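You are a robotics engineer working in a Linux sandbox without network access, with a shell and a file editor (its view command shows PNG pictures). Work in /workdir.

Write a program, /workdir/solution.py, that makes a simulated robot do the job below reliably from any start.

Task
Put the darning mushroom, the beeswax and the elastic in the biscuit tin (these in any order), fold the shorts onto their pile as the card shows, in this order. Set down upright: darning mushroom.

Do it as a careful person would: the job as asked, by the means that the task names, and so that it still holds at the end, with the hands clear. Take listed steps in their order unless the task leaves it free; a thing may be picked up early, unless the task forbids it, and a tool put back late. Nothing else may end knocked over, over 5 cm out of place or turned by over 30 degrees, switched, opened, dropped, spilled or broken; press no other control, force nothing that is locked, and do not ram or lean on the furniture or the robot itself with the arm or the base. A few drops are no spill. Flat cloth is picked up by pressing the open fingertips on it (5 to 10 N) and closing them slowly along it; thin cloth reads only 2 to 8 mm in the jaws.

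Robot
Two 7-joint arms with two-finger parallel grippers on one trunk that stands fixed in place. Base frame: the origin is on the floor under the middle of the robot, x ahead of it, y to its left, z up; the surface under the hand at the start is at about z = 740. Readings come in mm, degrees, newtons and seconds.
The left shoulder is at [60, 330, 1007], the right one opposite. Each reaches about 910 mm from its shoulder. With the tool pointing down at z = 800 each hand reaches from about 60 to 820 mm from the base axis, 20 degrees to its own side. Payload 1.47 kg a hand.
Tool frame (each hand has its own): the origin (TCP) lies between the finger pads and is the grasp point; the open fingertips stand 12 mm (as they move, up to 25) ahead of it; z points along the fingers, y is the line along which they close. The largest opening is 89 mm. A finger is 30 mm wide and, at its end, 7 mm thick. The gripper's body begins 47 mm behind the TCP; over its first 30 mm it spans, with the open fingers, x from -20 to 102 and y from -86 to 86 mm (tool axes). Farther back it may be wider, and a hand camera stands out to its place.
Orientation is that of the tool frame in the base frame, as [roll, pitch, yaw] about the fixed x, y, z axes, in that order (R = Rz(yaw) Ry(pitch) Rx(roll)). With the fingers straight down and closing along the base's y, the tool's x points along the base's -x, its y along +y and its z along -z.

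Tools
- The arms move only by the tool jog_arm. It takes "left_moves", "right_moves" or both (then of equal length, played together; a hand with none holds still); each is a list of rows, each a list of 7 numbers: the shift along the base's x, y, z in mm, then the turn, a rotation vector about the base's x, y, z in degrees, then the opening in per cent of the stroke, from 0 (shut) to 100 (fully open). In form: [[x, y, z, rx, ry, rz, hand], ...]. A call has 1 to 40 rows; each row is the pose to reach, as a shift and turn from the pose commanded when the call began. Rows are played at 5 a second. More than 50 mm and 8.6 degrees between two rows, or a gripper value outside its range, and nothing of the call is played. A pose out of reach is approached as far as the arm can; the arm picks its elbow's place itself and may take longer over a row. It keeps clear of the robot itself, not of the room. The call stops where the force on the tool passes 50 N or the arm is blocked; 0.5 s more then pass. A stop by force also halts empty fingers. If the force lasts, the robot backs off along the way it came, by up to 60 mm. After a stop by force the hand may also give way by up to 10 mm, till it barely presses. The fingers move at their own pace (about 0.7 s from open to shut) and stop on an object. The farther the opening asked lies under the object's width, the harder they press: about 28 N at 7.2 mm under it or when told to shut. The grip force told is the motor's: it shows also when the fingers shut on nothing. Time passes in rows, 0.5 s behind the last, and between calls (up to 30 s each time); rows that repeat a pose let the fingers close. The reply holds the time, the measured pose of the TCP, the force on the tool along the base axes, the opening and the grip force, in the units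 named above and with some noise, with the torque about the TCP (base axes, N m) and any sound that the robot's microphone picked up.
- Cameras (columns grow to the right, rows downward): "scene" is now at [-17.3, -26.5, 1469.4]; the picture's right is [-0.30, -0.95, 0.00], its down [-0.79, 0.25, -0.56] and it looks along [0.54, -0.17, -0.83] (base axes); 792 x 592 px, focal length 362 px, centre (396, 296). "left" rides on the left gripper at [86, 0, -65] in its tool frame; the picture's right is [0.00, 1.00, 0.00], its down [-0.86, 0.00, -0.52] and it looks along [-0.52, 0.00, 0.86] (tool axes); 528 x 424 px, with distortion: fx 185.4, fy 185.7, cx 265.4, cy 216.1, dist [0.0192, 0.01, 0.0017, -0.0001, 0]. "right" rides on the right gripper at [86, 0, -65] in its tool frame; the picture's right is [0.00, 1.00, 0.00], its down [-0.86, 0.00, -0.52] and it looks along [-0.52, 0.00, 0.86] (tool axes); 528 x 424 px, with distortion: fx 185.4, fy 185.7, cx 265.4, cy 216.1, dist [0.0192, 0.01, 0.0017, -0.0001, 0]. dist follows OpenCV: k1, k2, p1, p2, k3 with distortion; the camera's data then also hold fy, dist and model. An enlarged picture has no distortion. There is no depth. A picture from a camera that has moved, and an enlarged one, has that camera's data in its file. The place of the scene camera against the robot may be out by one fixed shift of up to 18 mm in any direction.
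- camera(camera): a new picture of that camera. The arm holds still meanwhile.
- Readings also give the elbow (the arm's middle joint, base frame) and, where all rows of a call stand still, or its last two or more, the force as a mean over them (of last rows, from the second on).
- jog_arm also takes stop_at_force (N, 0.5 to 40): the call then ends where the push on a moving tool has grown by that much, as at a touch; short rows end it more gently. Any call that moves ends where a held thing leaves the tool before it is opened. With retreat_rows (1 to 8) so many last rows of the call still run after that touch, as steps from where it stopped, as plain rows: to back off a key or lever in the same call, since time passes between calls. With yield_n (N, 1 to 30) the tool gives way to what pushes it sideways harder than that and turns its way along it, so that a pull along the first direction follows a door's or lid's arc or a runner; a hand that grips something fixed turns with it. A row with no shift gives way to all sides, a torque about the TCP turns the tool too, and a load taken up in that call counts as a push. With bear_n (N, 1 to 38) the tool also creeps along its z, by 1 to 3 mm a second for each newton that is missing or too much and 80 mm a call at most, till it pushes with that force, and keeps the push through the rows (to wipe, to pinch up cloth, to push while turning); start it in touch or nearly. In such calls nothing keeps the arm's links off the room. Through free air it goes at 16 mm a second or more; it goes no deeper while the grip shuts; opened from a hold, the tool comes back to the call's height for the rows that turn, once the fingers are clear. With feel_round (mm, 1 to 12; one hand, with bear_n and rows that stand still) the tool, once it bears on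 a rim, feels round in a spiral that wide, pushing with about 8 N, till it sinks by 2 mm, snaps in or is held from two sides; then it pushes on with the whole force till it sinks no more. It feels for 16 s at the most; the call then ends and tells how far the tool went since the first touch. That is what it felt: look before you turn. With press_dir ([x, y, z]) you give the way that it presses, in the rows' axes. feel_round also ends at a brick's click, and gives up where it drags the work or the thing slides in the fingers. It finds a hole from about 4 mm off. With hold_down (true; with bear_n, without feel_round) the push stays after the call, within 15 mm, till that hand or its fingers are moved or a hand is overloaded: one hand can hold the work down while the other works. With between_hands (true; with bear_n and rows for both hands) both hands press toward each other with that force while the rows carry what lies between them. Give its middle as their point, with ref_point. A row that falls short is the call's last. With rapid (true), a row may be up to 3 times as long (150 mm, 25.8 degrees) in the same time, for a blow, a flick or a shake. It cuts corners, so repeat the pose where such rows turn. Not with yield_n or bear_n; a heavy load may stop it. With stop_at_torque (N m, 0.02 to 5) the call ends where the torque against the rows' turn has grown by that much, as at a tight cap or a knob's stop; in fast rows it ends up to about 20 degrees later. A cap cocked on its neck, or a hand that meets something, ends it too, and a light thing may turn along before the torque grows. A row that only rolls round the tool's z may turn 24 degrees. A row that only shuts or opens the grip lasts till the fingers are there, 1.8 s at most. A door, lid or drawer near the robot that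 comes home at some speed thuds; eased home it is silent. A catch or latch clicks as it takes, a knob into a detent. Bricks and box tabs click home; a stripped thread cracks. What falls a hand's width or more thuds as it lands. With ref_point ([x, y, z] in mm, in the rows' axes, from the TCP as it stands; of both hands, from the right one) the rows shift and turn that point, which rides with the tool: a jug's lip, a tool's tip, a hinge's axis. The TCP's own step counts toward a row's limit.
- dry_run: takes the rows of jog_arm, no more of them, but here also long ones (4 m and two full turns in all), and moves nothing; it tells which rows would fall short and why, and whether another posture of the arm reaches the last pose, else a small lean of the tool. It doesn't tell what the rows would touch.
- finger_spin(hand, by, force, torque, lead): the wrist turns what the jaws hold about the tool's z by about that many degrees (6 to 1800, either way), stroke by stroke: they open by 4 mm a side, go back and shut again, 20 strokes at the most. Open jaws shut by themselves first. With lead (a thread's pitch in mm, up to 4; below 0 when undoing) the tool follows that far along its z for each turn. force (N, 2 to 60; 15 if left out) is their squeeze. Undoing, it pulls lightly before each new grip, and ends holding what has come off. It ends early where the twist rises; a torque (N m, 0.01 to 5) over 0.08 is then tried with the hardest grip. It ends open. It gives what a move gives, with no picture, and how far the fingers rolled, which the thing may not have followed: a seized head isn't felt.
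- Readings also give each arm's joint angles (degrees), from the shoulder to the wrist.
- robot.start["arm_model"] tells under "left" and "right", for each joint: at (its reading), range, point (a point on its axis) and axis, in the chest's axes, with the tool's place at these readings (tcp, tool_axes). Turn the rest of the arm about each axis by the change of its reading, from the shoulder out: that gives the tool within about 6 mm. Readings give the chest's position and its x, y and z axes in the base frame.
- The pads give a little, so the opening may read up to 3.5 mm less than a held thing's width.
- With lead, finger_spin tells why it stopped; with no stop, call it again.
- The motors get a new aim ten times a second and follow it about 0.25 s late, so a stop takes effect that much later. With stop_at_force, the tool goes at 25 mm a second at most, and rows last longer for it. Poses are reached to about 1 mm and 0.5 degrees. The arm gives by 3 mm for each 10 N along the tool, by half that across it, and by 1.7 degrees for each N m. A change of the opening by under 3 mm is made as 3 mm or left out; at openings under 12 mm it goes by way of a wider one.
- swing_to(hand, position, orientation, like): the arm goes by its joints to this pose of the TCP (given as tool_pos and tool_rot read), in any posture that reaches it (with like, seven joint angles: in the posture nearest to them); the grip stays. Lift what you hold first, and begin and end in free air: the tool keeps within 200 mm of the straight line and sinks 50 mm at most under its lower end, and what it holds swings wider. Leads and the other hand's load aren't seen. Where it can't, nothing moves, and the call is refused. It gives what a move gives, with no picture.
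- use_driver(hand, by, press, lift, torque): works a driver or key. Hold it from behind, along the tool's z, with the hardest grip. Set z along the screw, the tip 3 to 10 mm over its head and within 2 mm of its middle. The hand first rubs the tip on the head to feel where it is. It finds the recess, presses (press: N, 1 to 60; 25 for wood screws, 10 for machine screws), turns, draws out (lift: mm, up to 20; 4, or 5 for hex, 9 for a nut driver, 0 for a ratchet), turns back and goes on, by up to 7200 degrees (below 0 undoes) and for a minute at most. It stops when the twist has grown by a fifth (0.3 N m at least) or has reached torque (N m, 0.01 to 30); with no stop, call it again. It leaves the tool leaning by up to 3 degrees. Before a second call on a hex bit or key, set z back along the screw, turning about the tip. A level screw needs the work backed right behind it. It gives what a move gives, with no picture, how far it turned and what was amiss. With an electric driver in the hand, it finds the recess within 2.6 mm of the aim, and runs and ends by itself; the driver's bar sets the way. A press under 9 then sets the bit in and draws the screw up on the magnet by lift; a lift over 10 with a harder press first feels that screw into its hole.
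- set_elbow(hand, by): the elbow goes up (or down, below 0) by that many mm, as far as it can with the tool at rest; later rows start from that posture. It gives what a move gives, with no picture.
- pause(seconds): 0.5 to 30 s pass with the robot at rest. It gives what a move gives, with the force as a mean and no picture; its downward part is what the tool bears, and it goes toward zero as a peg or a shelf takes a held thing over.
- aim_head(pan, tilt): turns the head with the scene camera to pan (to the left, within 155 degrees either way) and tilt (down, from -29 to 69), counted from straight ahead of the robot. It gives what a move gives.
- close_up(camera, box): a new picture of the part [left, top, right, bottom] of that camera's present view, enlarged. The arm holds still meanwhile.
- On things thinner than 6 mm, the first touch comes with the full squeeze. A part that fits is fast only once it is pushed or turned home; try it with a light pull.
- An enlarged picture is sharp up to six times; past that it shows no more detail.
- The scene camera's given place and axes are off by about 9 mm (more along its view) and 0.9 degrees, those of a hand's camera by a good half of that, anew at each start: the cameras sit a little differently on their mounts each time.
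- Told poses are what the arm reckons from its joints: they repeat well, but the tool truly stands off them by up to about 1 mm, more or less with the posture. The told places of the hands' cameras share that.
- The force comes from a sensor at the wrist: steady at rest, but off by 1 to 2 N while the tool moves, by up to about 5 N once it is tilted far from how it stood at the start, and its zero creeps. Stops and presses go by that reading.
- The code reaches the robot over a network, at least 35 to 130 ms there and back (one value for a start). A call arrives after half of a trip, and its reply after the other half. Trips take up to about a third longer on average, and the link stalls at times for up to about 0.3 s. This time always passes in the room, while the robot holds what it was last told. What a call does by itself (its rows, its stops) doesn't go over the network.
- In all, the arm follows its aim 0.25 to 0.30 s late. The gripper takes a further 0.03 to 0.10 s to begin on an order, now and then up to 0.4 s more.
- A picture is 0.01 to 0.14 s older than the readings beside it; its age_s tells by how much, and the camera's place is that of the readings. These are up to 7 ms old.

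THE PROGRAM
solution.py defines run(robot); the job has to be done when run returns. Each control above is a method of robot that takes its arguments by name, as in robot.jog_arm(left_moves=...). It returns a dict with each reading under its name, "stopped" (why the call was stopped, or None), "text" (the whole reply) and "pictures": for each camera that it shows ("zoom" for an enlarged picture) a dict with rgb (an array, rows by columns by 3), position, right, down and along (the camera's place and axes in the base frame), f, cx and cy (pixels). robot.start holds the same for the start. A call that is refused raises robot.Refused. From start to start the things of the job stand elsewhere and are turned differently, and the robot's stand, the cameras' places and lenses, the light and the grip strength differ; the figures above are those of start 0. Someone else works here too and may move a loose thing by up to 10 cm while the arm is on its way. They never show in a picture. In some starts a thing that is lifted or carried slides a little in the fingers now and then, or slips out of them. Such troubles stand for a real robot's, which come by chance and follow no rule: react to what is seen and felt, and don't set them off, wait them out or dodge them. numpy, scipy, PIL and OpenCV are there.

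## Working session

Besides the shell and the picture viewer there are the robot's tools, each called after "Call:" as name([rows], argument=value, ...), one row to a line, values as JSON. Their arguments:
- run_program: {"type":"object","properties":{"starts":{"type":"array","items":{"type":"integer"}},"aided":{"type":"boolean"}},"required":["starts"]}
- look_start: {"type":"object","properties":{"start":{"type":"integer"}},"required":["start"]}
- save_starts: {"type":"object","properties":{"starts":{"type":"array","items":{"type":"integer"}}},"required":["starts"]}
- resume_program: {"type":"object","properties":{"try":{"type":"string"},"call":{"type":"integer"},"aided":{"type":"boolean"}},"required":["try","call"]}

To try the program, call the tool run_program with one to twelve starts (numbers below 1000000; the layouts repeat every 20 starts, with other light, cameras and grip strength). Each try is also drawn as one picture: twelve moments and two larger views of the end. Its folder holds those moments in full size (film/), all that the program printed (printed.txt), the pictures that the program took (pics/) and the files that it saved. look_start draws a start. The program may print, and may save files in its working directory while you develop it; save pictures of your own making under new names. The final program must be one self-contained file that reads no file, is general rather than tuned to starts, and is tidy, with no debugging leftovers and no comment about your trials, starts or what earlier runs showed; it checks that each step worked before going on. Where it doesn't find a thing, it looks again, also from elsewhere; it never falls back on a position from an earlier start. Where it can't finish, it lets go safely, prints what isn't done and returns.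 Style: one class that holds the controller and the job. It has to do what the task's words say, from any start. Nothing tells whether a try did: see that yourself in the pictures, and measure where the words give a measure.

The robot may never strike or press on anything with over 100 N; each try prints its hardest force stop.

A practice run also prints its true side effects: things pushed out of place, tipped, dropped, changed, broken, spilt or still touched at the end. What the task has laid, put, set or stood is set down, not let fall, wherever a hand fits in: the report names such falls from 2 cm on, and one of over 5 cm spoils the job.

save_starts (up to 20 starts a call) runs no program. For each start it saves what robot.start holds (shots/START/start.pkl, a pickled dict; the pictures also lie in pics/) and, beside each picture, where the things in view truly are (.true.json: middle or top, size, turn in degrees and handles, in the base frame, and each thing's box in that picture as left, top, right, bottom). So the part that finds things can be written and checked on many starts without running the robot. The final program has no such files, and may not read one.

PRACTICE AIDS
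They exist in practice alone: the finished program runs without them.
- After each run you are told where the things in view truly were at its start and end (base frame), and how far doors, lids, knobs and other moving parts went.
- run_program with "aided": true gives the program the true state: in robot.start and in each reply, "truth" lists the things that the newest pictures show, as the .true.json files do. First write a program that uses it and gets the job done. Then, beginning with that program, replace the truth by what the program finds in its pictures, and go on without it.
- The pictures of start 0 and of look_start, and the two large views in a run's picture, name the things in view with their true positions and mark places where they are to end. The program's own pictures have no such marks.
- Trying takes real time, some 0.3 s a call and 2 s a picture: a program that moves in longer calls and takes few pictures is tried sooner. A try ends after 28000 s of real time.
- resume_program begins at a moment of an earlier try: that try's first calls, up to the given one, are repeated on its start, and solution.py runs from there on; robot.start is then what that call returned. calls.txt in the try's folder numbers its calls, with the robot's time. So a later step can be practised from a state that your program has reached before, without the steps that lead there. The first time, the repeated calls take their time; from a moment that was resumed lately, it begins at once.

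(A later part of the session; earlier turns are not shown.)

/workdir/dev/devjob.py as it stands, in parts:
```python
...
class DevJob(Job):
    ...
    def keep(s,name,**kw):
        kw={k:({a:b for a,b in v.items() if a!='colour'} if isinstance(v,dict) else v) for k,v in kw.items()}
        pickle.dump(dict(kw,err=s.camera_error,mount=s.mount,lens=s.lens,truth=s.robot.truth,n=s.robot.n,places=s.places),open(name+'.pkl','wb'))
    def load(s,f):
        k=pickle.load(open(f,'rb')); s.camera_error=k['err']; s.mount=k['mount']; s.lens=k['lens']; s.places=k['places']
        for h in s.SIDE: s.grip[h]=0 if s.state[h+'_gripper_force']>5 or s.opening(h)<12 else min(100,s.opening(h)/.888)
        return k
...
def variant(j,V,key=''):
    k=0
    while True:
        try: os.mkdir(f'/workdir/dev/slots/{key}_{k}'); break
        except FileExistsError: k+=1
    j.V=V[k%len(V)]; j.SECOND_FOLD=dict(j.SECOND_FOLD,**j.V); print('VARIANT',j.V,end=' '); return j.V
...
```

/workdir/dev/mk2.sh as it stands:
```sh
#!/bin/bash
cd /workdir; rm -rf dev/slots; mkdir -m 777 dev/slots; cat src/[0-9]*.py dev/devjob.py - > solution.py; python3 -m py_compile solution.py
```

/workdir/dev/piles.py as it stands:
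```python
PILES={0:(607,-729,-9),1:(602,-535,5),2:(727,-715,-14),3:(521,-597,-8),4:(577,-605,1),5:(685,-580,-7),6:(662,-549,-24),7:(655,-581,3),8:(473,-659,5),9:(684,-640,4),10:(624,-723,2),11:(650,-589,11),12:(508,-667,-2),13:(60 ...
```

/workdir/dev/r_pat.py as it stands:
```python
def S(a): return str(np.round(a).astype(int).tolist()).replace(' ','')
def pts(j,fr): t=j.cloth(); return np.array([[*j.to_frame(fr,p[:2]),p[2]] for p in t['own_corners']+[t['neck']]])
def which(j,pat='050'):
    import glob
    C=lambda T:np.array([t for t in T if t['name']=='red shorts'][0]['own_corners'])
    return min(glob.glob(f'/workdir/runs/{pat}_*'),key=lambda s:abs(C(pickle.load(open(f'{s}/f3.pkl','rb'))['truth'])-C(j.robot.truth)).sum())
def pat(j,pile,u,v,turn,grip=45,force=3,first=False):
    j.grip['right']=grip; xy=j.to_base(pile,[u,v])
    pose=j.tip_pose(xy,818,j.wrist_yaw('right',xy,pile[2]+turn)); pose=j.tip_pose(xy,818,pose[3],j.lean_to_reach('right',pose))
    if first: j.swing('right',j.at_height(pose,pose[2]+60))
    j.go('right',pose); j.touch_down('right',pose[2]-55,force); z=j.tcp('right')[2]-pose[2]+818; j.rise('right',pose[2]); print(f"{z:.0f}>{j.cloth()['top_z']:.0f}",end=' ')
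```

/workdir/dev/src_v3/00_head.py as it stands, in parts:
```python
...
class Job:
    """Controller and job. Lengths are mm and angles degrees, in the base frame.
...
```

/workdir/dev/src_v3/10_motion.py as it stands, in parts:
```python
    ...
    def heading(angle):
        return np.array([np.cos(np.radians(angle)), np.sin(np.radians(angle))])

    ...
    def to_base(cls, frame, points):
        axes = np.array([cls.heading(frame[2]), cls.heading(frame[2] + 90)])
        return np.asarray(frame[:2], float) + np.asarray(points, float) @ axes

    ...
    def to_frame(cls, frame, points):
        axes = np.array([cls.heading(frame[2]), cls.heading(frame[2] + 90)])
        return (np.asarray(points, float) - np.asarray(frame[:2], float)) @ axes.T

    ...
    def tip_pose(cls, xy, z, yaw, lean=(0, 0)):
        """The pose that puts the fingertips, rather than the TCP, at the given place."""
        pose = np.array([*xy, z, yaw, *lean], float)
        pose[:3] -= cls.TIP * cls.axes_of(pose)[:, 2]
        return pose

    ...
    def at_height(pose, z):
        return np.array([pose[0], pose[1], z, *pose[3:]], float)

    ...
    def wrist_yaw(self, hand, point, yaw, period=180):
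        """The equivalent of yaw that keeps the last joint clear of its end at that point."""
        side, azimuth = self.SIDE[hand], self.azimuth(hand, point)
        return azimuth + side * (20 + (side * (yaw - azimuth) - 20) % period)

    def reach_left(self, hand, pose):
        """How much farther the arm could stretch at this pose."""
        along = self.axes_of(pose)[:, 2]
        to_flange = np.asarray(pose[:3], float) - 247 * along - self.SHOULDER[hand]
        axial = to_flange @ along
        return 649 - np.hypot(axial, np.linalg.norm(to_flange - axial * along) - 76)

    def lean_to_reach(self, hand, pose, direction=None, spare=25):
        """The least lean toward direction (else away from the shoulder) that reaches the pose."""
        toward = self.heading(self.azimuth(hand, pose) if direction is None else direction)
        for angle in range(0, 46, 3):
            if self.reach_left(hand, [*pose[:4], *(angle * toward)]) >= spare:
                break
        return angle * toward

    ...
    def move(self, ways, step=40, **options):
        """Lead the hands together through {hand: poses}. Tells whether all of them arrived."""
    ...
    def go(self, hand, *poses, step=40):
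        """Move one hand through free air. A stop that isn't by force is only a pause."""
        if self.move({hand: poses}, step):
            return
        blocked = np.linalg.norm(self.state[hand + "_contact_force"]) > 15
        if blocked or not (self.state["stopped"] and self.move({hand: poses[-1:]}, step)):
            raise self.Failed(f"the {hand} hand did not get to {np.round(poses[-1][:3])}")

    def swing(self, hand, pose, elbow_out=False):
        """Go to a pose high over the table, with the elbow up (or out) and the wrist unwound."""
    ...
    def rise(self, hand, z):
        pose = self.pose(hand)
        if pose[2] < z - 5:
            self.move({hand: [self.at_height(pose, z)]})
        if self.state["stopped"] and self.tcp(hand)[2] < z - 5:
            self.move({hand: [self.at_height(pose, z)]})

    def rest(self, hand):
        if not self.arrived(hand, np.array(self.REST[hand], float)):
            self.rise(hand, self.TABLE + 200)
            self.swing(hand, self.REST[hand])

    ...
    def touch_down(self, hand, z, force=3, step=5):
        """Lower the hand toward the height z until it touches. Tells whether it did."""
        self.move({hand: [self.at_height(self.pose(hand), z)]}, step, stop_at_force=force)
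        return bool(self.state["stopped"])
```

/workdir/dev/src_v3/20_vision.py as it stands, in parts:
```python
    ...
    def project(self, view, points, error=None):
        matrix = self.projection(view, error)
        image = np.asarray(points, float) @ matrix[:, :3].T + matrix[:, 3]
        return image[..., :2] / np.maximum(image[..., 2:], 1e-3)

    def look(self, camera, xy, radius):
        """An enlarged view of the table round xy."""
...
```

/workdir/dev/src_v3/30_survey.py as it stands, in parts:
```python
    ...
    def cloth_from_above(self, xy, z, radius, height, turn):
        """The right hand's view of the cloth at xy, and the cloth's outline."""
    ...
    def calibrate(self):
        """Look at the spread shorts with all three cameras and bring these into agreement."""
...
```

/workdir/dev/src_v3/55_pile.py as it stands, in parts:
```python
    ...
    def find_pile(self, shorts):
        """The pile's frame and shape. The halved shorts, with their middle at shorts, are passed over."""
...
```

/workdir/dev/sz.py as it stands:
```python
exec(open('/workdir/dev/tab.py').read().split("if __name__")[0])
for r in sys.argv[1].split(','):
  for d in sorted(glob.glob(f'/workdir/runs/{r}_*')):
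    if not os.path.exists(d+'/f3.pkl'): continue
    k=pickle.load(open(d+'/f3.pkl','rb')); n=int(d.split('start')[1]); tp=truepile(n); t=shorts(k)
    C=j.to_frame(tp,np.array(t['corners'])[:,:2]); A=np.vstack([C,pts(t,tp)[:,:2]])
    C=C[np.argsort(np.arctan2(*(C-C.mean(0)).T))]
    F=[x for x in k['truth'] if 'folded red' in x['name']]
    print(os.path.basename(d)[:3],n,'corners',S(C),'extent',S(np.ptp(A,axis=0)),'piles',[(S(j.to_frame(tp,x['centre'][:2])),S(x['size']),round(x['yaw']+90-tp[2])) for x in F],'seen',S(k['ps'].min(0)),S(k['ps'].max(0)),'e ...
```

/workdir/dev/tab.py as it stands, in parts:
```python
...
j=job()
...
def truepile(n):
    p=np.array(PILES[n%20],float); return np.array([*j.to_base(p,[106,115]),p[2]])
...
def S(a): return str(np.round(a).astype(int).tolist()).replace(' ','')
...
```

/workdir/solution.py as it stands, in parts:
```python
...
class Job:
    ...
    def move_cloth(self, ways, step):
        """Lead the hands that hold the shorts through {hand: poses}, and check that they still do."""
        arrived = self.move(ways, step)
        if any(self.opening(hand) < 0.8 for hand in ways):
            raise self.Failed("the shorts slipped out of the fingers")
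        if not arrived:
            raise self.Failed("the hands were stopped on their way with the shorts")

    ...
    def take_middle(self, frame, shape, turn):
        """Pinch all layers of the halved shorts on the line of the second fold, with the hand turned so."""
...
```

View /workdir/view/a.png

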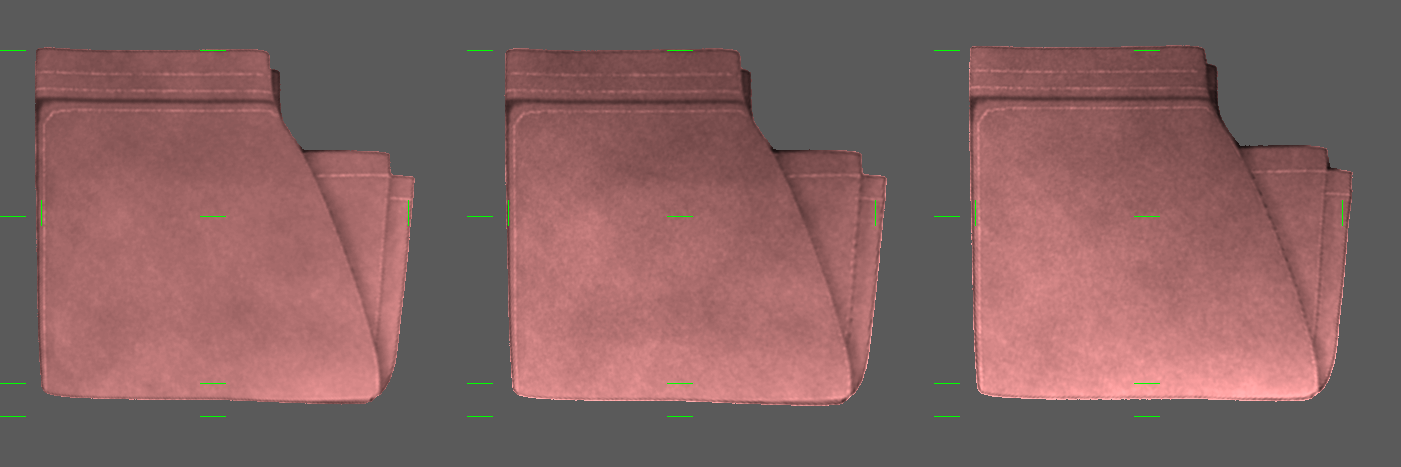

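```bash
cd /workdir && cat > dev/r_look.py <<'EOF'
def main(j):
    j.calibrate(); pile,ps=j.find_pile(np.array([0.,500.])); c=j.to_base(pile,[-105,-111])
    k=0
    for (u,v,z,yaw,lean) in ((-215,-130,880,0,(0,0)),(-330,-130,850,180,(25,0)),(-130,-330,850,270,(0,25)),(-130,110,850,90,(0,-25))):
        xy=j.to_base(pile,[u,v]); l=j.to_base([0,0,pile[2]],lean)
        y=pile[2]+yaw; y=j.wrist_yaw('right',xy,y,360)
        try:
            j.rise('right',950); j.swing('right',np.array([*xy,950,y,*l])); j.go('right',np.array([*xy,z,y,*l]))
            v=j.look('right',c,150); j.keep(f'side{k}',view=v,pile=pile,ps=ps)
        except Exception as e: print(k,e)
        k+=1
    j.rest('right'); v=j.look('scene',c,150)
EOF
dev/mk2.sh < dev/r_look.py
```

```text
(no output)
```

Call:
run_program(starts=[13], aided=true)

```text
start 13: the program ran to its end; ended at 62 s after 35 calls; force stops 0; side effects: none; picture: runs/079_start13/film.png
truly, at the start (base frame, mm): darning mushroom middle [368.0, 395.0, 768.0], turned 82.0 degrees; biscuit tin top [595.0, 255.0, 744.0], turned -90.0 degrees; beeswax middle [451.0, 305.0, 750.0], turned 122.0 degrees; elastic middle [339.0, 233.0, 753.0], turned 135.0 degrees; red shorts middle [559.0, -130.0, 743.0], its own corners (two of the hem, then the upper outer ends) [[378.0, 110.0, 748.0], [378.0, -370.0, 748.0], [742.0, -278.0, 748.0], [741.0, 15.0, 752.0]], the middle of its top edge [742.0, -130.0, 742.0], 100% lying open; biscuit tin middle [595.0, 255.0, 757.0], turned -90.0 degrees
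truly, at the end (base frame, mm): darning mushroom middle [368.0, 395.0, 768.0], turned 82.0 degrees; biscuit tin top [595.0, 255.0, 744.0], turned -90.0 degrees; beeswax middle [451.0, 305.0, 750.0], turned 122.0 degrees; elastic middle [339.0, 233.0, 753.0], turned 135.0 degrees; red shorts middle [559.0, -130.0, 743.0], its own corners (two of the hem, then the upper outer ends) [[378.0, 110.0, 748.0], [378.0, -370.0, 748.0], [742.0, -278.0, 748.0], [741.0, 15.0, 752.0]], the middle of its top edge [742.0, -130.0, 742.0], 100% lying open; folded red shorts middle [606.0, -533.0, 763.0], turned -114.0 degrees; folded red shorts middle [599.0, -519.0, 747.0], turned -117.0 degrees; biscuit tin middle [595.0, 255.0, 757.0], turned -90.0 degrees
```

```bash
cd /workdir && cp dev/final_073.py solution.py && ls runs/079_start13 runs/079_start13/pics | tr '\n' ' ' && cat runs/079_start13/printed.txt && python3 - <<'EOF'
import cv2,glob,numpy as np
fs=sorted(glob.glob('/workdir/runs/079_start13/pics/*_zoom.png'))[-5:]
ims=[]
for f in fs:
    im=cv2.imread(f); im=cv2.resize(im,(600,480),interpolation=cv2.INTER_CUBIC)
    im=np.clip((im/255.)**0.6*300,0,255).astype('u1'); cv2.putText(im,f[-12:],(5,20),0,.6,(255,0,0),2); ims.append(im)
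cv2.imwrite('/workdir/view/a.png',np.vstack([np.hstack(ims[:2]),np.hstack(ims[3:5] if len(ims)>4 else ims[2:4])]))
cv2.imwrite('/workdir/view/m.png',ims[2])
EOF
```

```text
runs/079_start13: calls.txt film film.png fp.pkl log.txt pics printed.txt side0.pkl side1.pkl side2.pkl side3.pkl solution.py  runs/079_start13/pics: 000_left.json 000_left.png 000_right.json 000_right.png 000_scene.json 000_scene.png 004_zoom.json 004_zoom.png 005_zoom.json 005_zoom.png 007_zoom.json 007_zoom.png 010_zoom.json 010_zoom.png 013_zoom.json 013_zoom.png 016_zoom.json 016_zoom.png 018_zoom.json 018_zoom.png 021_zoom.json 021_zoom.png 025_zoom.json 025_zoom.png 030_zoom.json 030_zoom.png 035_zoom.json 035_zoom.png 040_zoom.json 040_zoom.png 044_zoom.json 044_zoom.png 
```

View /workdir/view/a.png

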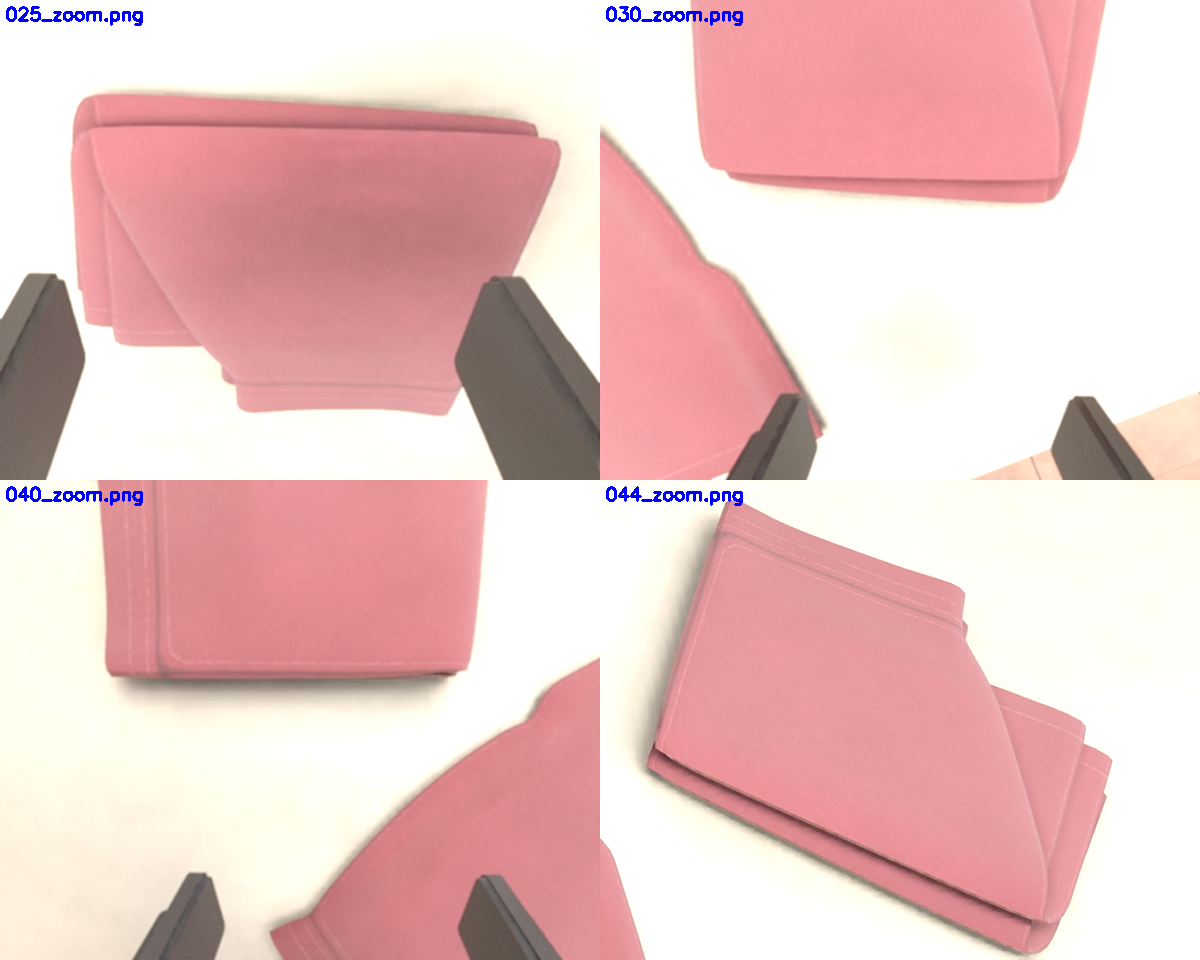

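```bash
cd /workdir && python3 - <<'EOF'
exec(open('/workdir/dev/tab.py').read().split("if __name__")[0])
tp=truepile(13); ims=[]
for f in ('fp','side0','side1'):
    k=pickle.load(open(f'/workdir/runs/079_start13/{f}.pkl','rb')); j.camera_error=k['err']; v=k['view']
    print(f,'camera',S([*j.to_frame(tp,v['position'][:2]),v['position'][2]]))
    U,W=np.meshgrid(np.arange(30,-250,-.6),np.arange(25,-255,-.6),indexing='ij'); xy=j.to_base(tp,np.stack([U,W],-1))
    im=cv2.remap(np.asarray(v['rgb']),j.project(v,np.dstack([xy,np.full(U.shape,764)])).astype('f4'),None,cv2.INTER_CUBIC)
    g=im[...,0].astype('f4'); red=im[...,0]>1.3*im[...,1]; g=np.clip((g/np.median(g[red]))**2*150,0,255); im=np.where(red[...,None],g[...,None]*[.7,.7,1.1],90).clip(0,255).astype('u1').copy()
    for u in (0,-100,-190,-200,-210,-220):
        for x in (0,200,440): cv2.line(im,(x,int((30-u)/.6)),(x+20,int((30-u)/.6)),(0,255,0),1)
    ims.append(im)
cv2.imwrite('/workdir/view/a.png',np.hstack(ims))
EOF
```

```text
fp camera [-128,-64,1069]
side0 camera [-302,-131,943]
side1 camera [-279,-131,944]
```

View /workdir/view/a.png

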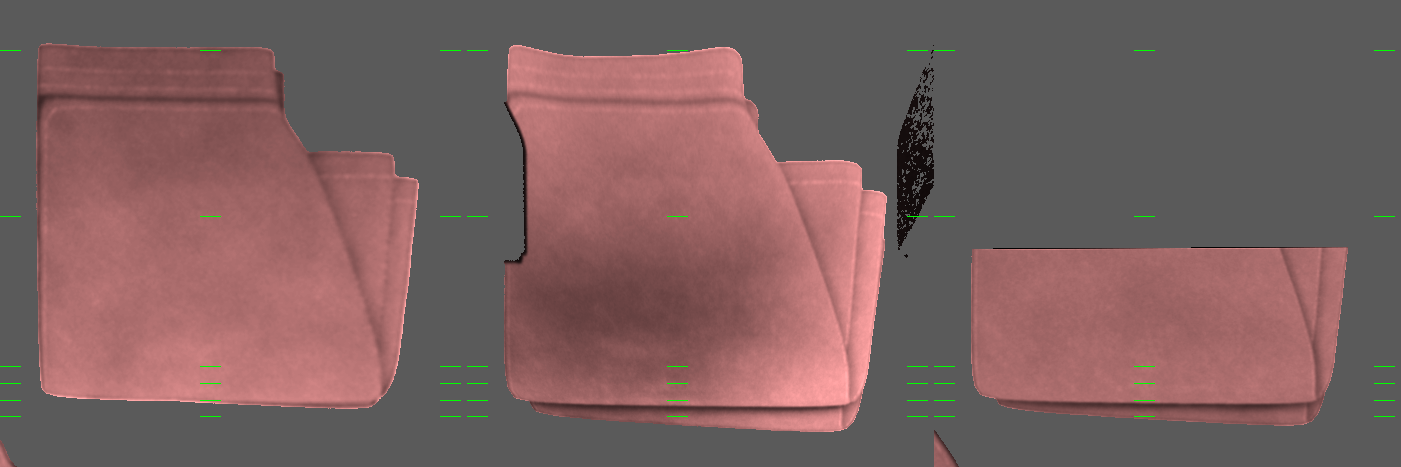

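```bash
cd /workdir && python3 dev/sz.py 074,078 | sed 's/ piles.*//' ; python3 dev/hs.py 064,065,066,067 st1
```

```text
074 207 corners [[-206,-197],[-183,2],[6,-11],[-54,-219]] extent [212,221]
074 209 corners [[-224,-189],[-190,-4],[10,-35],[-77,-234]] extent [234,230]
074 211 corners [[-203,-188],[-191,-14],[1,-11],[-50,-209]] extent [203,198]
074 225 corners [[-209,-184],[-182,-8],[-3,-4],[-57,-220]] extent [207,216]
074 227 corners [[-211,-187],[-190,-10],[0,-5],[-53,-215]] extent [211,210]
074 229 corners [[-233,-157],[-186,-6],[13,-45],[-80,-223]] extent [246,217]
074 231 corners [[-213,-199],[-198,-17],[-1,-8],[-52,-216]] extent [212,211]
074 245 corners [[-210,-194],[-194,-3],[7,-16],[-52,-220]] extent [217,217]
074 247 corners [[-206,-173],[-180,-5],[4,-18],[-57,-206]] extent [210,201]
074 249 corners [[-228,-203],[-182,-4],[8,-26],[-95,-236]] extent [236,232]
074 251 corners [[-206,-194],[-202,-16],[2,-8],[-52,-217]] extent [208,209]
078 102 corners [[-243,-169],[-182,-3],[4,-19],[-95,-228]] extent [247,225]
078 122 corners [[-217,-202],[-209,-7],[-5,-12],[-70,-227]] extent [212,220]
078 142 corners [[-219,-181],[-194,-3],[7,-12],[-76,-224]] extent [228,221]
078 2 corners [[-209,-189],[-194,-17],[-2,-7],[-62,-212]] extent [208,206]
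078 22 corners [[-224,-182],[-200,8],[-3,-11],[-76,-217]] extent [221,225]
078 42 corners [[-235,-185],[-198,-1],[2,-12],[-85,-227]] extent [239,226]
078 62 corners [[-236,-196],[-197,5],[2,-16],[-85,-217]] extent [239,222]
078 82 corners [[-211,-172],[-194,4],[7,-12],[-73,-210]] extent [219,214]
start350 st1 pct10,50,90,99 [788. 798. 806. 822.] q 0.35
start305 st1 pct10,50,90,99 [786. 794. 802. 820.] q 0.32
start317 st1 pct10,50,90,99 [782. 788. 792. 814.] q 0.43
start309 st1 pct10,50,90,99 [782. 792. 796. 816.] q 0.49
```

View /workdir/view/o.png

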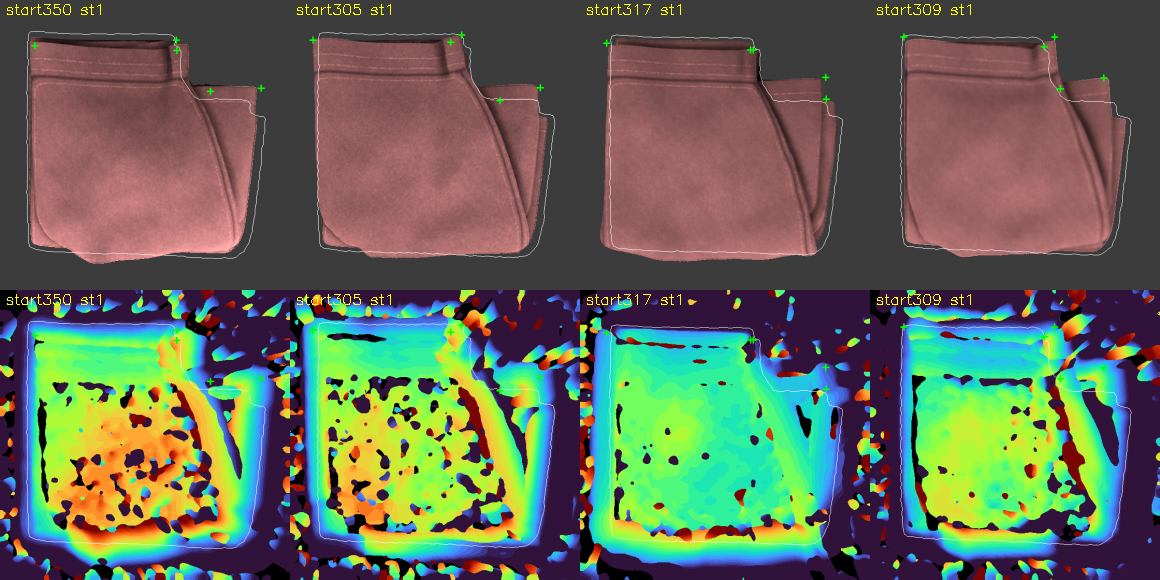

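```bash
cd /workdir && cat > dev/r_y.py <<'EOF'
def square_up(j,pile):
    V=j.V; ps=j.ps; middle=j.to_base(pile,-j.FOLDED/2)
    for k in range(2):
        sh=j.to_frame(pile,j.cloth_from_above(middle,778,220,370,90)[1])
        off=ps[ps[:,0]>-32,1].min()-sh[sh[:,0]>-32,1].min()
        print('|off',round(off),'near',round(sh[:,0].min()),S(pts(j,pile)[:,:2]),end=' ')
        if off<11 or k==1: break
        shift=V.get('gain',1.25)*off
        a,b=j.to_base(pile,[[-30-0.15*shift,-68-shift*0.8],[-30+0.1*shift,-68+shift*0.2]]); turn=np.degrees(shift/170)
        yaw=j.wrist_yaw('right',a,pile[2]-turn/2); lean=j.lean_to_reach('right',j.tip_pose(a,818,yaw),pile[2],22)
        pose=j.tip_pose(a,818,yaw,lean); j.grip['right']=V.get('sg',80)
        j.swing('right',j.at_height(pose,pose[2]+60)); j.go('right',pose); j.touch_down('right',pose[2]-55,force=4)
        j.move({'right':[j.pose('right')+[*(b-a),0,turn,0,0]]},5,bear_n=V.get('sf',6),press_dir=[0,0,-1])
        j.rise('right',pose[2])
    print()
def pat_down(j,pile): square_up(j,pile); Job.pat_down(j,pile)
DevJob.pat_down=pat_down
EOF
(cat dev/r_pat.py dev/piles.py; echo "VARIANTS=[{'aside':50,'a0':5,'a1':55,'top':70,'force':22,'up':30,'margin':12},{'aside':45,'a0':5,'a1':55,'top':62,'force':12,'up':30,'margin':10}]"; cat dev/r_w.py dev/r_y.py) | dev/mk2.sh; python3 - <<'EOF'
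exec(open('/workdir/dev/tab.py').read().split("if __name__")[0])
pile=truepile(2)
for o,a in ((22,50),(12,45)):
    xy=j.to_base(pile,[o,-91-a]); print(a,[(f,round(j.reach_left('right',j.tip_pose(xy,963,pile[2]-90,f*j.heading(pile[2]))))) for f in (48,52,56,60,64,68)])
EOF
```

```text
50 [(48, -11), (52, -1), (56, 7), (60, 14), (64, 20), (68, 23)]
45 [(48, 0), (52, 10), (56, 18), (60, 25), (64, 31), (68, 35)]
```

Call:
run_program(starts=[2,22,42,62,82,102,122,142], aided=true)

```text
start 2: the program ran to its end; ended at 312 s after 164 calls; force stops 0; side effects: none; picture: runs/080_start2/film.png
truly, at the start (base frame, mm): darning mushroom middle [488.0, 239.0, 768.0], turned 158.0 degrees; biscuit tin top [695.0, 105.0, 744.0], turned -90.0 degrees; beeswax middle [434.0, -74.0, 750.0], turned -160.0 degrees; elastic middle [474.0, 158.0, 753.0], turned 10.0 degrees; red shorts middle [659.0, -280.0, 743.0], its own corners (two of the hem, then the upper outer ends) [[478.0, -40.0, 748.0], [478.0, -520.0, 748.0], [842.0, -428.0, 748.0], [841.0, -136.0, 752.0]], the middle of its top edge [842.0, -280.0, 742.0], 100% lying open; biscuit tin middle [695.0, 105.0, 757.0], turned -90.0 degrees
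truly, at the end (base frame, mm): darning mushroom middle [670.0, 126.0, 772.0], turned -85.0 degrees; biscuit tin top [695.0, 105.0, 744.0], turned -90.0 degrees; beeswax middle [664.0, 71.0, 754.0], turned -90.0 degrees; elastic middle [732.0, 96.0, 756.0], turned 142.0 degrees; red shorts middle [721.0, -695.0, 782.0], its own corners (two of the hem, then the upper outer ends) [[742.0, -768.0, 772.0], [759.0, -822.0, 773.0], [817.0, -773.0, 776.0], [817.0, -756.0, 795.0]], the middle of its top edge [858.0, -634.0, 777.0], 30% lying open
!! 49 left hand out of reach, approached as far as the arm can: row 2 (row 2: the arm is stretched; short by 11.0 mm and 0.0 degrees)
VARIANT {'aside': 45, 'a0': 5, 'a1': 55, 'top': 62, 'force': 12, 'up': 30, 'margin': 10} over 12 lean 52 hang [[-32,-18,-160],[-12,-42,-173],[45,73,-179]]
|off 14 near -219 [[-76,-162],[-50,-208],[-7,-153],[-15,-142],[6,-11]] |off 4 near -215 [[-76,-162],[-50,-208],[-4,-147],[-7,-129],[5,-4]] 
P10.4 ext [-214. -217.] [8. 1.] top 798.0 [[-75,-161,772],[-46,-210,773],[-1,-148,776],[-5,-132,795],[5,-3,777]]
Done: the things are in the tin and the shorts lie folded on their pile.

start 22: the program ran to its end; ended at 318 s after 178 calls; force stops 0; side effects: none; picture: runs/080_start22/film.png
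truly, at the start (base frame, mm): darning mushroom middle [488.0, 239.0, 768.0], turned 158.0 degrees; biscuit tin top [695.0, 105.0, 744.0], turned -90.0 degrees; beeswax middle [434.0, -74.0, 750.0], turned -160.0 degrees; elastic middle [474.0, 158.0, 753.0], turned 10.0 degrees; red shorts middle [659.0, -280.0, 743.0], its own corners (two of the hem, then the upper outer ends) [[478.0, -40.0, 748.0], [478.0, -520.0, 748.0], [842.0, -428.0, 748.0], [841.0, -136.0, 752.0]], the middle of its top edge [842.0, -280.0, 742.0], 100% lying open; biscuit tin middle [695.0, 105.0, 757.0], turned -90.0 degrees
truly, at the end (base frame, mm): darning mushroom middle [667.0, 132.0, 772.0], turned -80.0 degrees; biscuit tin top [695.0, 105.0, 744.0], turned -90.0 degrees; beeswax middle [663.0, 72.0, 754.0], turned -90.0 degrees; elastic middle [731.0, 92.0, 756.0], turned 158.0 degrees; red shorts middle [713.0, -687.0, 781.0], its own corners (two of the hem, then the upper outer ends) [[696.0, -782.0, 772.0], [726.0, -812.0, 774.0], [806.0, -774.0, 776.0], [806.0, -763.0, 800.0]], the middle of its top edge [863.0, -643.0, 781.0], 31% lying open
!! 63 left hand out of reach, approached as far as the arm can: row 2 (row 2: the arm is stretched; short by 21.0 mm and 0.0 degrees)
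VARIANT {'aside': 45, 'a0': 5, 'a1': 55, 'top': 62, 'force': 12, 'up': 30, 'margin': 10} over 12 lean 50 hang [[-53,-38,-158],[-32,-43,-165],[39,70,-179]]
|off 17 near -230 [[-116,-190],[-80,-212],[-15,-159],[-20,-154],[12,-25]] |off 7 near -229 [[-116,-190],[-80,-212],[-12,-156],[-14,-143],[12,-15]] 
P11.2 ext [-228. -216.] [11. 10.] top 802.0 [[-115,-189,772],[-79,-211,774],[-10,-156,776],[-12,-145,800],[14,-15,781]]
Done: the things are in the tin and the shorts lie folded on their pile.

start 42: the program ran to its end; ended at 281 s after 155 calls; force stops 0; side effects: none; picture: runs/080_start42/film.png
truly, at the start (base frame, mm): darning mushroom middle [488.0, 239.0, 768.0], turned 158.0 degrees; biscuit tin top [695.0, 105.0, 744.0], turned -90.0 degrees; beeswax middle [434.0, -74.0, 750.0], turned -160.0 degrees; elastic middle [474.0, 158.0, 753.0], turned 10.0 degrees; red shorts middle [659.0, -280.0, 743.0], its own corners (two of the hem, then the upper outer ends) [[478.0, -40.0, 748.0], [478.0, -520.0, 748.0], [842.0, -428.0, 748.0], [841.0, -136.0, 752.0]], the middle of its top edge [842.0, -280.0, 742.0], 100% lying open; biscuit tin middle [695.0, 105.0, 757.0], turned -90.0 degrees
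truly, at the end (base frame, mm): darning mushroom middle [680.0, 139.0, 772.0], turned -169.0 degrees; biscuit tin top [695.0, 105.0, 744.0], turned -90.0 degrees; beeswax middle [660.0, 78.0, 754.0], turned -90.0 degrees; elastic middle [727.0, 95.0, 756.0], turned 143.0 degrees; red shorts middle [724.0, -691.0, 783.0], its own corners (two of the hem, then the upper outer ends) [[752.0, -757.0, 772.0], [772.0, -804.0, 772.0], [824.0, -765.0, 775.0], [816.0, -747.0, 803.0]], the middle of its top edge [858.0, -628.0, 783.0], 29% lying open
!! 49 left hand out of reach, approached as far as the arm can: row 2 (row 2: the arm is stretched; short by 18.0 mm and 0.0 degrees)
VARIANT {'aside': 50, 'a0': 5, 'a1': 55, 'top': 70, 'force': 22, 'up': 30, 'margin': 12} over 22 lean 58 hang [[-35,-10,-167],[-1,-41,-173],[61,78,-167]]
|off -1 near -213 [[-71,-152],[-41,-190],[0,-144],[-12,-125],[3,-5]] 
P10.4 ext [-212. -217.] [5. 1.] top 803.0 [[-70,-152,772],[-40,-193,772],[1,-143,775],[-10,-128,803],[3,-2,783]]
Done: the things are in the tin and the shorts lie folded on their pile.

start 62: the program ran to its end; ended at 270 s after 155 calls; force stops 0; side effects: none; picture: runs/080_start62/film.png
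truly, at the start (base frame, mm): darning mushroom middle [488.0, 239.0, 768.0], turned 158.0 degrees; biscuit tin top [695.0, 105.0, 744.0], turned -90.0 degrees; beeswax middle [434.0, -74.0, 750.0], turned -160.0 degrees; elastic middle [474.0, 158.0, 753.0], turned 10.0 degrees; red shorts middle [659.0, -280.0, 743.0], its own corners (two of the hem, then the upper outer ends) [[478.0, -40.0, 748.0], [478.0, -520.0, 748.0], [842.0, -428.0, 748.0], [841.0, -136.0, 752.0]], the middle of its top edge [842.0, -280.0, 742.0], 100% lying open; biscuit tin middle [695.0, 105.0, 757.0], turned -90.0 degrees
truly, at the end (base frame, mm): darning mushroom middle [666.0, 132.0, 772.0], turned -79.0 degrees; biscuit tin top [695.0, 105.0, 744.0], turned -90.0 degrees; beeswax middle [663.0, 75.0, 754.0], turned -90.0 degrees; elastic middle [727.0, 92.0, 756.0], turned 143.0 degrees; red shorts middle [723.0, -694.0, 784.0], its own corners (two of the hem, then the upper outer ends) [[741.0, -763.0, 772.0], [765.0, -798.0, 772.0], [821.0, -770.0, 774.0], [810.0, -761.0, 804.0]], the middle of its top edge [859.0, -639.0, 786.0], 28% lying open
!! 49 left hand out of reach, approached as far as the arm can: row 2 (row 2: the arm is stretched; short by 12.0 mm and 0.0 degrees)
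VARIANT {'aside': 45, 'a0': 5, 'a1': 55, 'top': 62, 'force': 12, 'up': 30, 'margin': 10} over 12 lean 52 hang [[-41,-23,-165],[-21,-44,-168],[55,73,-172]]
|off 11 near -213 [[-79,-160],[-49,-189],[-3,-148],[-15,-137],[7,-13]] 
P7.4 ext [-212. -217.] [10. -1.] top 804.0 [[-80,-159,772],[-48,-188,772],[0,-148,774],[-13,-142,804],[6,-12,786]]
Done: the things are in the tin and the shorts lie folded on their pile.

start 82: the program ran to its end; ended at 277 s after 155 calls; force stops 0; side effects: none; picture: runs/080_start82/film.png
truly, at the start (base frame, mm): darning mushroom middle [488.0, 239.0, 768.0], turned 158.0 degrees; biscuit tin top [695.0, 105.0, 744.0], turned -90.0 degrees; beeswax middle [434.0, -74.0, 750.0], turned -160.0 degrees; elastic middle [474.0, 158.0, 753.0], turned 10.0 degrees; red shorts middle [659.0, -280.0, 743.0], its own corners (two of the hem, then the upper outer ends) [[478.0, -40.0, 748.0], [478.0, -520.0, 748.0], [842.0, -428.0, 748.0], [841.0, -136.0, 752.0]], the middle of its top edge [842.0, -280.0, 742.0], 100% lying open; biscuit tin middle [695.0, 105.0, 757.0], turned -90.0 degrees
truly, at the end (base frame, mm): darning mushroom middle [665.0, 131.0, 772.0], turned -80.0 degrees; biscuit tin top [695.0, 105.0, 744.0], turned -90.0 degrees; beeswax middle [663.0, 75.0, 754.0], turned -90.0 degrees; elastic middle [728.0, 92.0, 756.0], turned 142.0 degrees; red shorts middle [724.0, -691.0, 782.0], its own corners (two of the hem, then the upper outer ends) [[728.0, -792.0, 772.0], [758.0, -819.0, 776.0], [817.0, -770.0, 775.0], [809.0, -762.0, 795.0]], the middle of its top edge [861.0, -636.0, 783.0], 30% lying open
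VARIANT {'aside': 50, 'a0': 5, 'a1': 55, 'top': 70, 'force': 22, 'up': 30, 'margin': 12} over 22 lean 58 hang [[-28,-22,-163],[-8,-44,-166],[56,73,-173]]
|off 9 near -213 [[-84,-179],[-52,-210],[-6,-148],[-16,-139],[6,-9]] 
P7.5 ext [-212. -217.] [10.  6.] top 801.0 [[-85,-189,772],[-50,-209,776],[-4,-147,775],[-13,-141,795],[7,-7,783]]
Done: the things are in the tin and the shorts lie folded on their pile.

start 102: the program ran to its end; ended at 301 s after 164 calls; force stops 0; side effects: none; picture: runs/080_start102/film.png
truly, at the start (base frame, mm): darning mushroom middle [488.0, 239.0, 768.0], turned 158.0 degrees; biscuit tin top [695.0, 105.0, 744.0], turned -90.0 degrees; beeswax middle [434.0, -74.0, 750.0], turned -160.0 degrees; elastic middle [474.0, 158.0, 753.0], turned 10.0 degrees; red shorts middle [659.0, -280.0, 743.0], its own corners (two of the hem, then the upper outer ends) [[478.0, -40.0, 748.0], [478.0, -520.0, 748.0], [842.0, -428.0, 748.0], [841.0, -136.0, 752.0]], the middle of its top edge [842.0, -280.0, 742.0], 100% lying open; biscuit tin middle [695.0, 105.0, 757.0], turned -90.0 degrees
truly, at the end (base frame, mm): darning mushroom middle [671.0, 128.0, 772.0], turned -79.0 degrees; biscuit tin top [695.0, 105.0, 744.0], turned -90.0 degrees; beeswax middle [664.0, 70.0, 754.0], turned -90.0 degrees; elastic middle [734.0, 100.0, 756.0], turned 142.0 degrees; red shorts middle [728.0, -691.0, 783.0], its own corners (two of the hem, then the upper outer ends) [[749.0, -770.0, 772.0], [763.0, -802.0, 772.0], [826.0, -768.0, 775.0], [813.0, -767.0, 795.0]], the middle of its top edge [867.0, -641.0, 787.0], 29% lying open
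VARIANT {'aside': 50, 'a0': 5, 'a1': 55, 'top': 70, 'force': 22, 'up': 30, 'margin': 12} over 22 lean 58 hang [[-20,-21,-166],[3,-48,-166],[77,69,-168]]
|off 18 near -215 [[-69,-163],[-48,-191],[1,-145],[-17,-148],[13,-21]] |off 7 near -215 [[-69,-163],[-48,-190],[4,-140],[-10,-138],[13,-7]] 
P7.6 ext [-215. -218.] [18.  5.] top 803.0 [[-68,-162,772],[-47,-190,772],[5,-142,775],[-7,-144,795],[15,-9,787]]
Done: the things are in the tin and the shorts lie folded on their pile.

start 122: the program ran to its end; ended at 286 s after 155 calls; force stops 0; side effects: none; picture: runs/080_start122/film.png
truly, at the start (base frame, mm): darning mushroom middle [488.0, 239.0, 768.0], turned 158.0 degrees; biscuit tin top [695.0, 105.0, 744.0], turned -90.0 degrees; beeswax middle [434.0, -74.0, 750.0], turned -160.0 degrees; elastic middle [474.0, 158.0, 753.0], turned 10.0 degrees; red shorts middle [659.0, -280.0, 743.0], its own corners (two of the hem, then the upper outer ends) [[478.0, -40.0, 748.0], [478.0, -520.0, 748.0], [842.0, -428.0, 748.0], [841.0, -136.0, 752.0]], the middle of its top edge [842.0, -280.0, 742.0], 100% lying open; biscuit tin middle [695.0, 105.0, 757.0], turned -90.0 degrees
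truly, at the end (base frame, mm): darning mushroom middle [673.0, 125.0, 772.0], turned -79.0 degrees; biscuit tin top [695.0, 105.0, 744.0], turned -90.0 degrees; beeswax middle [664.0, 69.0, 754.0], turned -91.0 degrees; elastic middle [733.0, 96.0, 756.0], turned 142.0 degrees; red shorts middle [723.0, -695.0, 783.0], its own corners (two of the hem, then the upper outer ends) [[749.0, -773.0, 772.0], [766.0, -814.0, 772.0], [824.0, -765.0, 774.0], [813.0, -762.0, 800.0]], the middle of its top edge [859.0, -636.0, 788.0], 30% lying open
!! 49 left hand out of reach, approached as far as the arm can: row 2 (row 2: the arm is stretched; short by 19.0 mm and 0.0 degrees)
VARIANT {'aside': 45, 'a0': 5, 'a1': 55, 'top': 62, 'force': 12, 'up': 30, 'margin': 10} over 12 lean 52 hang [[-40,-30,-166],[-13,-45,-168],[51,75,-172]]
|off 5 near -214 [[-69,-169],[-46,-199],[0,-142],[-13,-138],[5,-10]] 
P8.1 ext [-211. -217.] [14.  2.] top 801.0 [[-69,-168,772],[-43,-204,772],[1,-143,774],[-9,-143,800],[6,-10,788]]
Done: the things are in the tin and the shorts lie folded on their pile.

start 142: the program ran to its end; ended at 302 s after 164 calls; force stops 0; side effects: none; picture: runs/080_start142/film.png
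truly, at the start (base frame, mm): darning mushroom middle [488.0, 239.0, 768.0], turned 158.0 degrees; biscuit tin top [695.0, 105.0, 744.0], turned -90.0 degrees; beeswax middle [434.0, -74.0, 750.0], turned -160.0 degrees; elastic middle [474.0, 159.0, 753.0], turned 10.0 degrees; red shorts middle [659.0, -280.0, 743.0], its own corners (two of the hem, then the upper outer ends) [[478.0, -40.0, 748.0], [478.0, -520.0, 748.0], [842.0, -428.0, 748.0], [841.0, -135.0, 752.0]], the middle of its top edge [842.0, -280.0, 742.0], 100% lying open; biscuit tin middle [695.0, 105.0, 757.0], turned -90.0 degrees
truly, at the end (base frame, mm): darning mushroom middle [680.0, 122.0, 772.0], turned -81.0 degrees; biscuit tin top [695.0, 105.0, 744.0], turned -90.0 degrees; beeswax middle [663.0, 72.0, 754.0], turned -91.0 degrees; elastic middle [732.0, 97.0, 756.0], turned 141.0 degrees; red shorts middle [721.0, -692.0, 781.0], its own corners (two of the hem, then the upper outer ends) [[744.0, -774.0, 772.0], [747.0, -827.0, 775.0], [816.0, -767.0, 775.0], [811.0, -759.0, 797.0]], the middle of its top edge [858.0, -632.0, 779.0], 31% lying open
VARIANT {'aside': 50, 'a0': 5, 'a1': 55, 'top': 70, 'force': 22, 'up': 30, 'margin': 12} over 22 lean 58 hang [[-48,-13,-163],[-30,-32,-170],[56,73,-165]]
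|off 12 near -221 [[-72,-165],[-56,-215],[-12,-148],[-23,-145],[2,-12]] |off 5 near -219 [[-72,-165],[-56,-215],[-9,-146],[-16,-137],[2,-5]] 
P9.2 ext [-217. -216.] [ 8. 12.] top 797.0 [[-74,-169,772],[-59,-220,775],[-6,-145,775],[-12,-139,797],[3,-4,779]]
Done: the things are in the tin and the shorts lie folded on their pile.
```

```bash
cd /workdir && cp dev/final_073.py solution.py && f=$(grep -l "def fold_onto_pile" src/*.py) && echo $f && python3 - "$f" <<'EOF'
import sys,re,glob
f=sys.argv[1]; s=open(f).read()
old=s[s.index("            for forward in range(int(lean), 50, 2):\n                pose = self.tip_pose(xy, self.PILE_TOP + height"):s.index("        self.state = self.robot.pause(seconds=2)")]
new='''            for forward in range(int(lean), 66, 2):
                pose = self.tip_pose(xy, self.PILE_TOP + height, pile[2] + turn, forward * self.heading(pile[2]))
                if self.reach_left("right", pose) >= 12:
                    break
            return pose

        for over in range(60, -1, -5):
            lean = np.hypot(*held(over, 50, hang + 40, 0)[4:])
            if lean < 61:
                break
        aside, span = 32 + self.SECOND_FOLD["gain"] * lean, min(over - end_u, hang + 20)
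        arc = [held(over - span * np.sin(np.radians(angle)), np.interp(angle, self.SECOND_FOLD["inward"], [aside, 0]),
                    max(hang * np.cos(np.radians(angle)), last), np.interp(angle, [0, 60], [0, 42]))
               for angle in range(0, 91, 10)]
        pinch = self.take_middle(frame, shape, turn)
        self.move_cloth({"right": [self.at_height(pinch, self.PILE_TOP + hang + 60)]}, step=20)
        self.move_cloth({"right": [held(over, aside, hang + 40, 0)]}, step=25)
'''
open(f,'w').write(s.replace(old,new))
EOF
cat > dev/r_z.py <<'EOF'
def fold_onto_pile(j,frame,shape,pile):
    c=j.to_base(pile,[-106,-115]); key=min(PILES,key=lambda n:np.linalg.norm(c-PILES[n][:2])+2*abs(pile[2]-PILES[n][2]))
    variant(j,VARIANTS,str(key)); Job.fold_onto_pile(j,frame,shape,pile); j.ops=j.ops[-4:-3]
DevJob.fold_onto_pile=fold_onto_pile
EOF
(cat dev/r_pat.py dev/piles.py; echo "VARIANTS=[{'gain':0.45,'inward':(5,55)},{'gain':0.7,'inward':(5,55)},{'gain':0.4,'inward':(0,90)}]"; cat dev/r_z.py) | dev/mk2.sh; python3 - <<'EOF'
exec(open('/workdir/dev/tab.py').read().split("if __name__")[0])
for n in (0,2,5,6,9,10,16):
    pile=truepile(n)
    def held(u,aside,height):
        xy=j.to_base(pile,[u,-91-aside])
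        for forward in range(0,66,2):
            pose=j.tip_pose(xy,768+height,pile[2]-90,forward*j.heading(pile[2]))
            if j.reach_left('right',pose)>=12: break
        return forward,round(j.reach_left('right',pose))
    for over in range(60,-1,-5):
        lean=held(over,50,205)[0]
        if lean<61: break
    print(n,over,lean,[(round(32+g*lean),held(over,32+g*lean,205)) for g in (.45,.7)])
EOF
```

```text
src/55_pile.py
0 60 40 [(50, (40, 15)), (60, (42, 17))]
2 20 60 [(59, (60, 12)), (74, (64, 13))]
5 60 38 [(49, (38, 16)), (59, (38, 13))]
6 60 28 [(45, (28, 15)), (52, (28, 15))]
9 60 46 [(53, (48, 17)), (64, (50, 16))]
10 60 44 [(52, (44, 13)), (63, (48, 17))]
16 60 34 [(47, (34, 18)), (56, (36, 18))]
```

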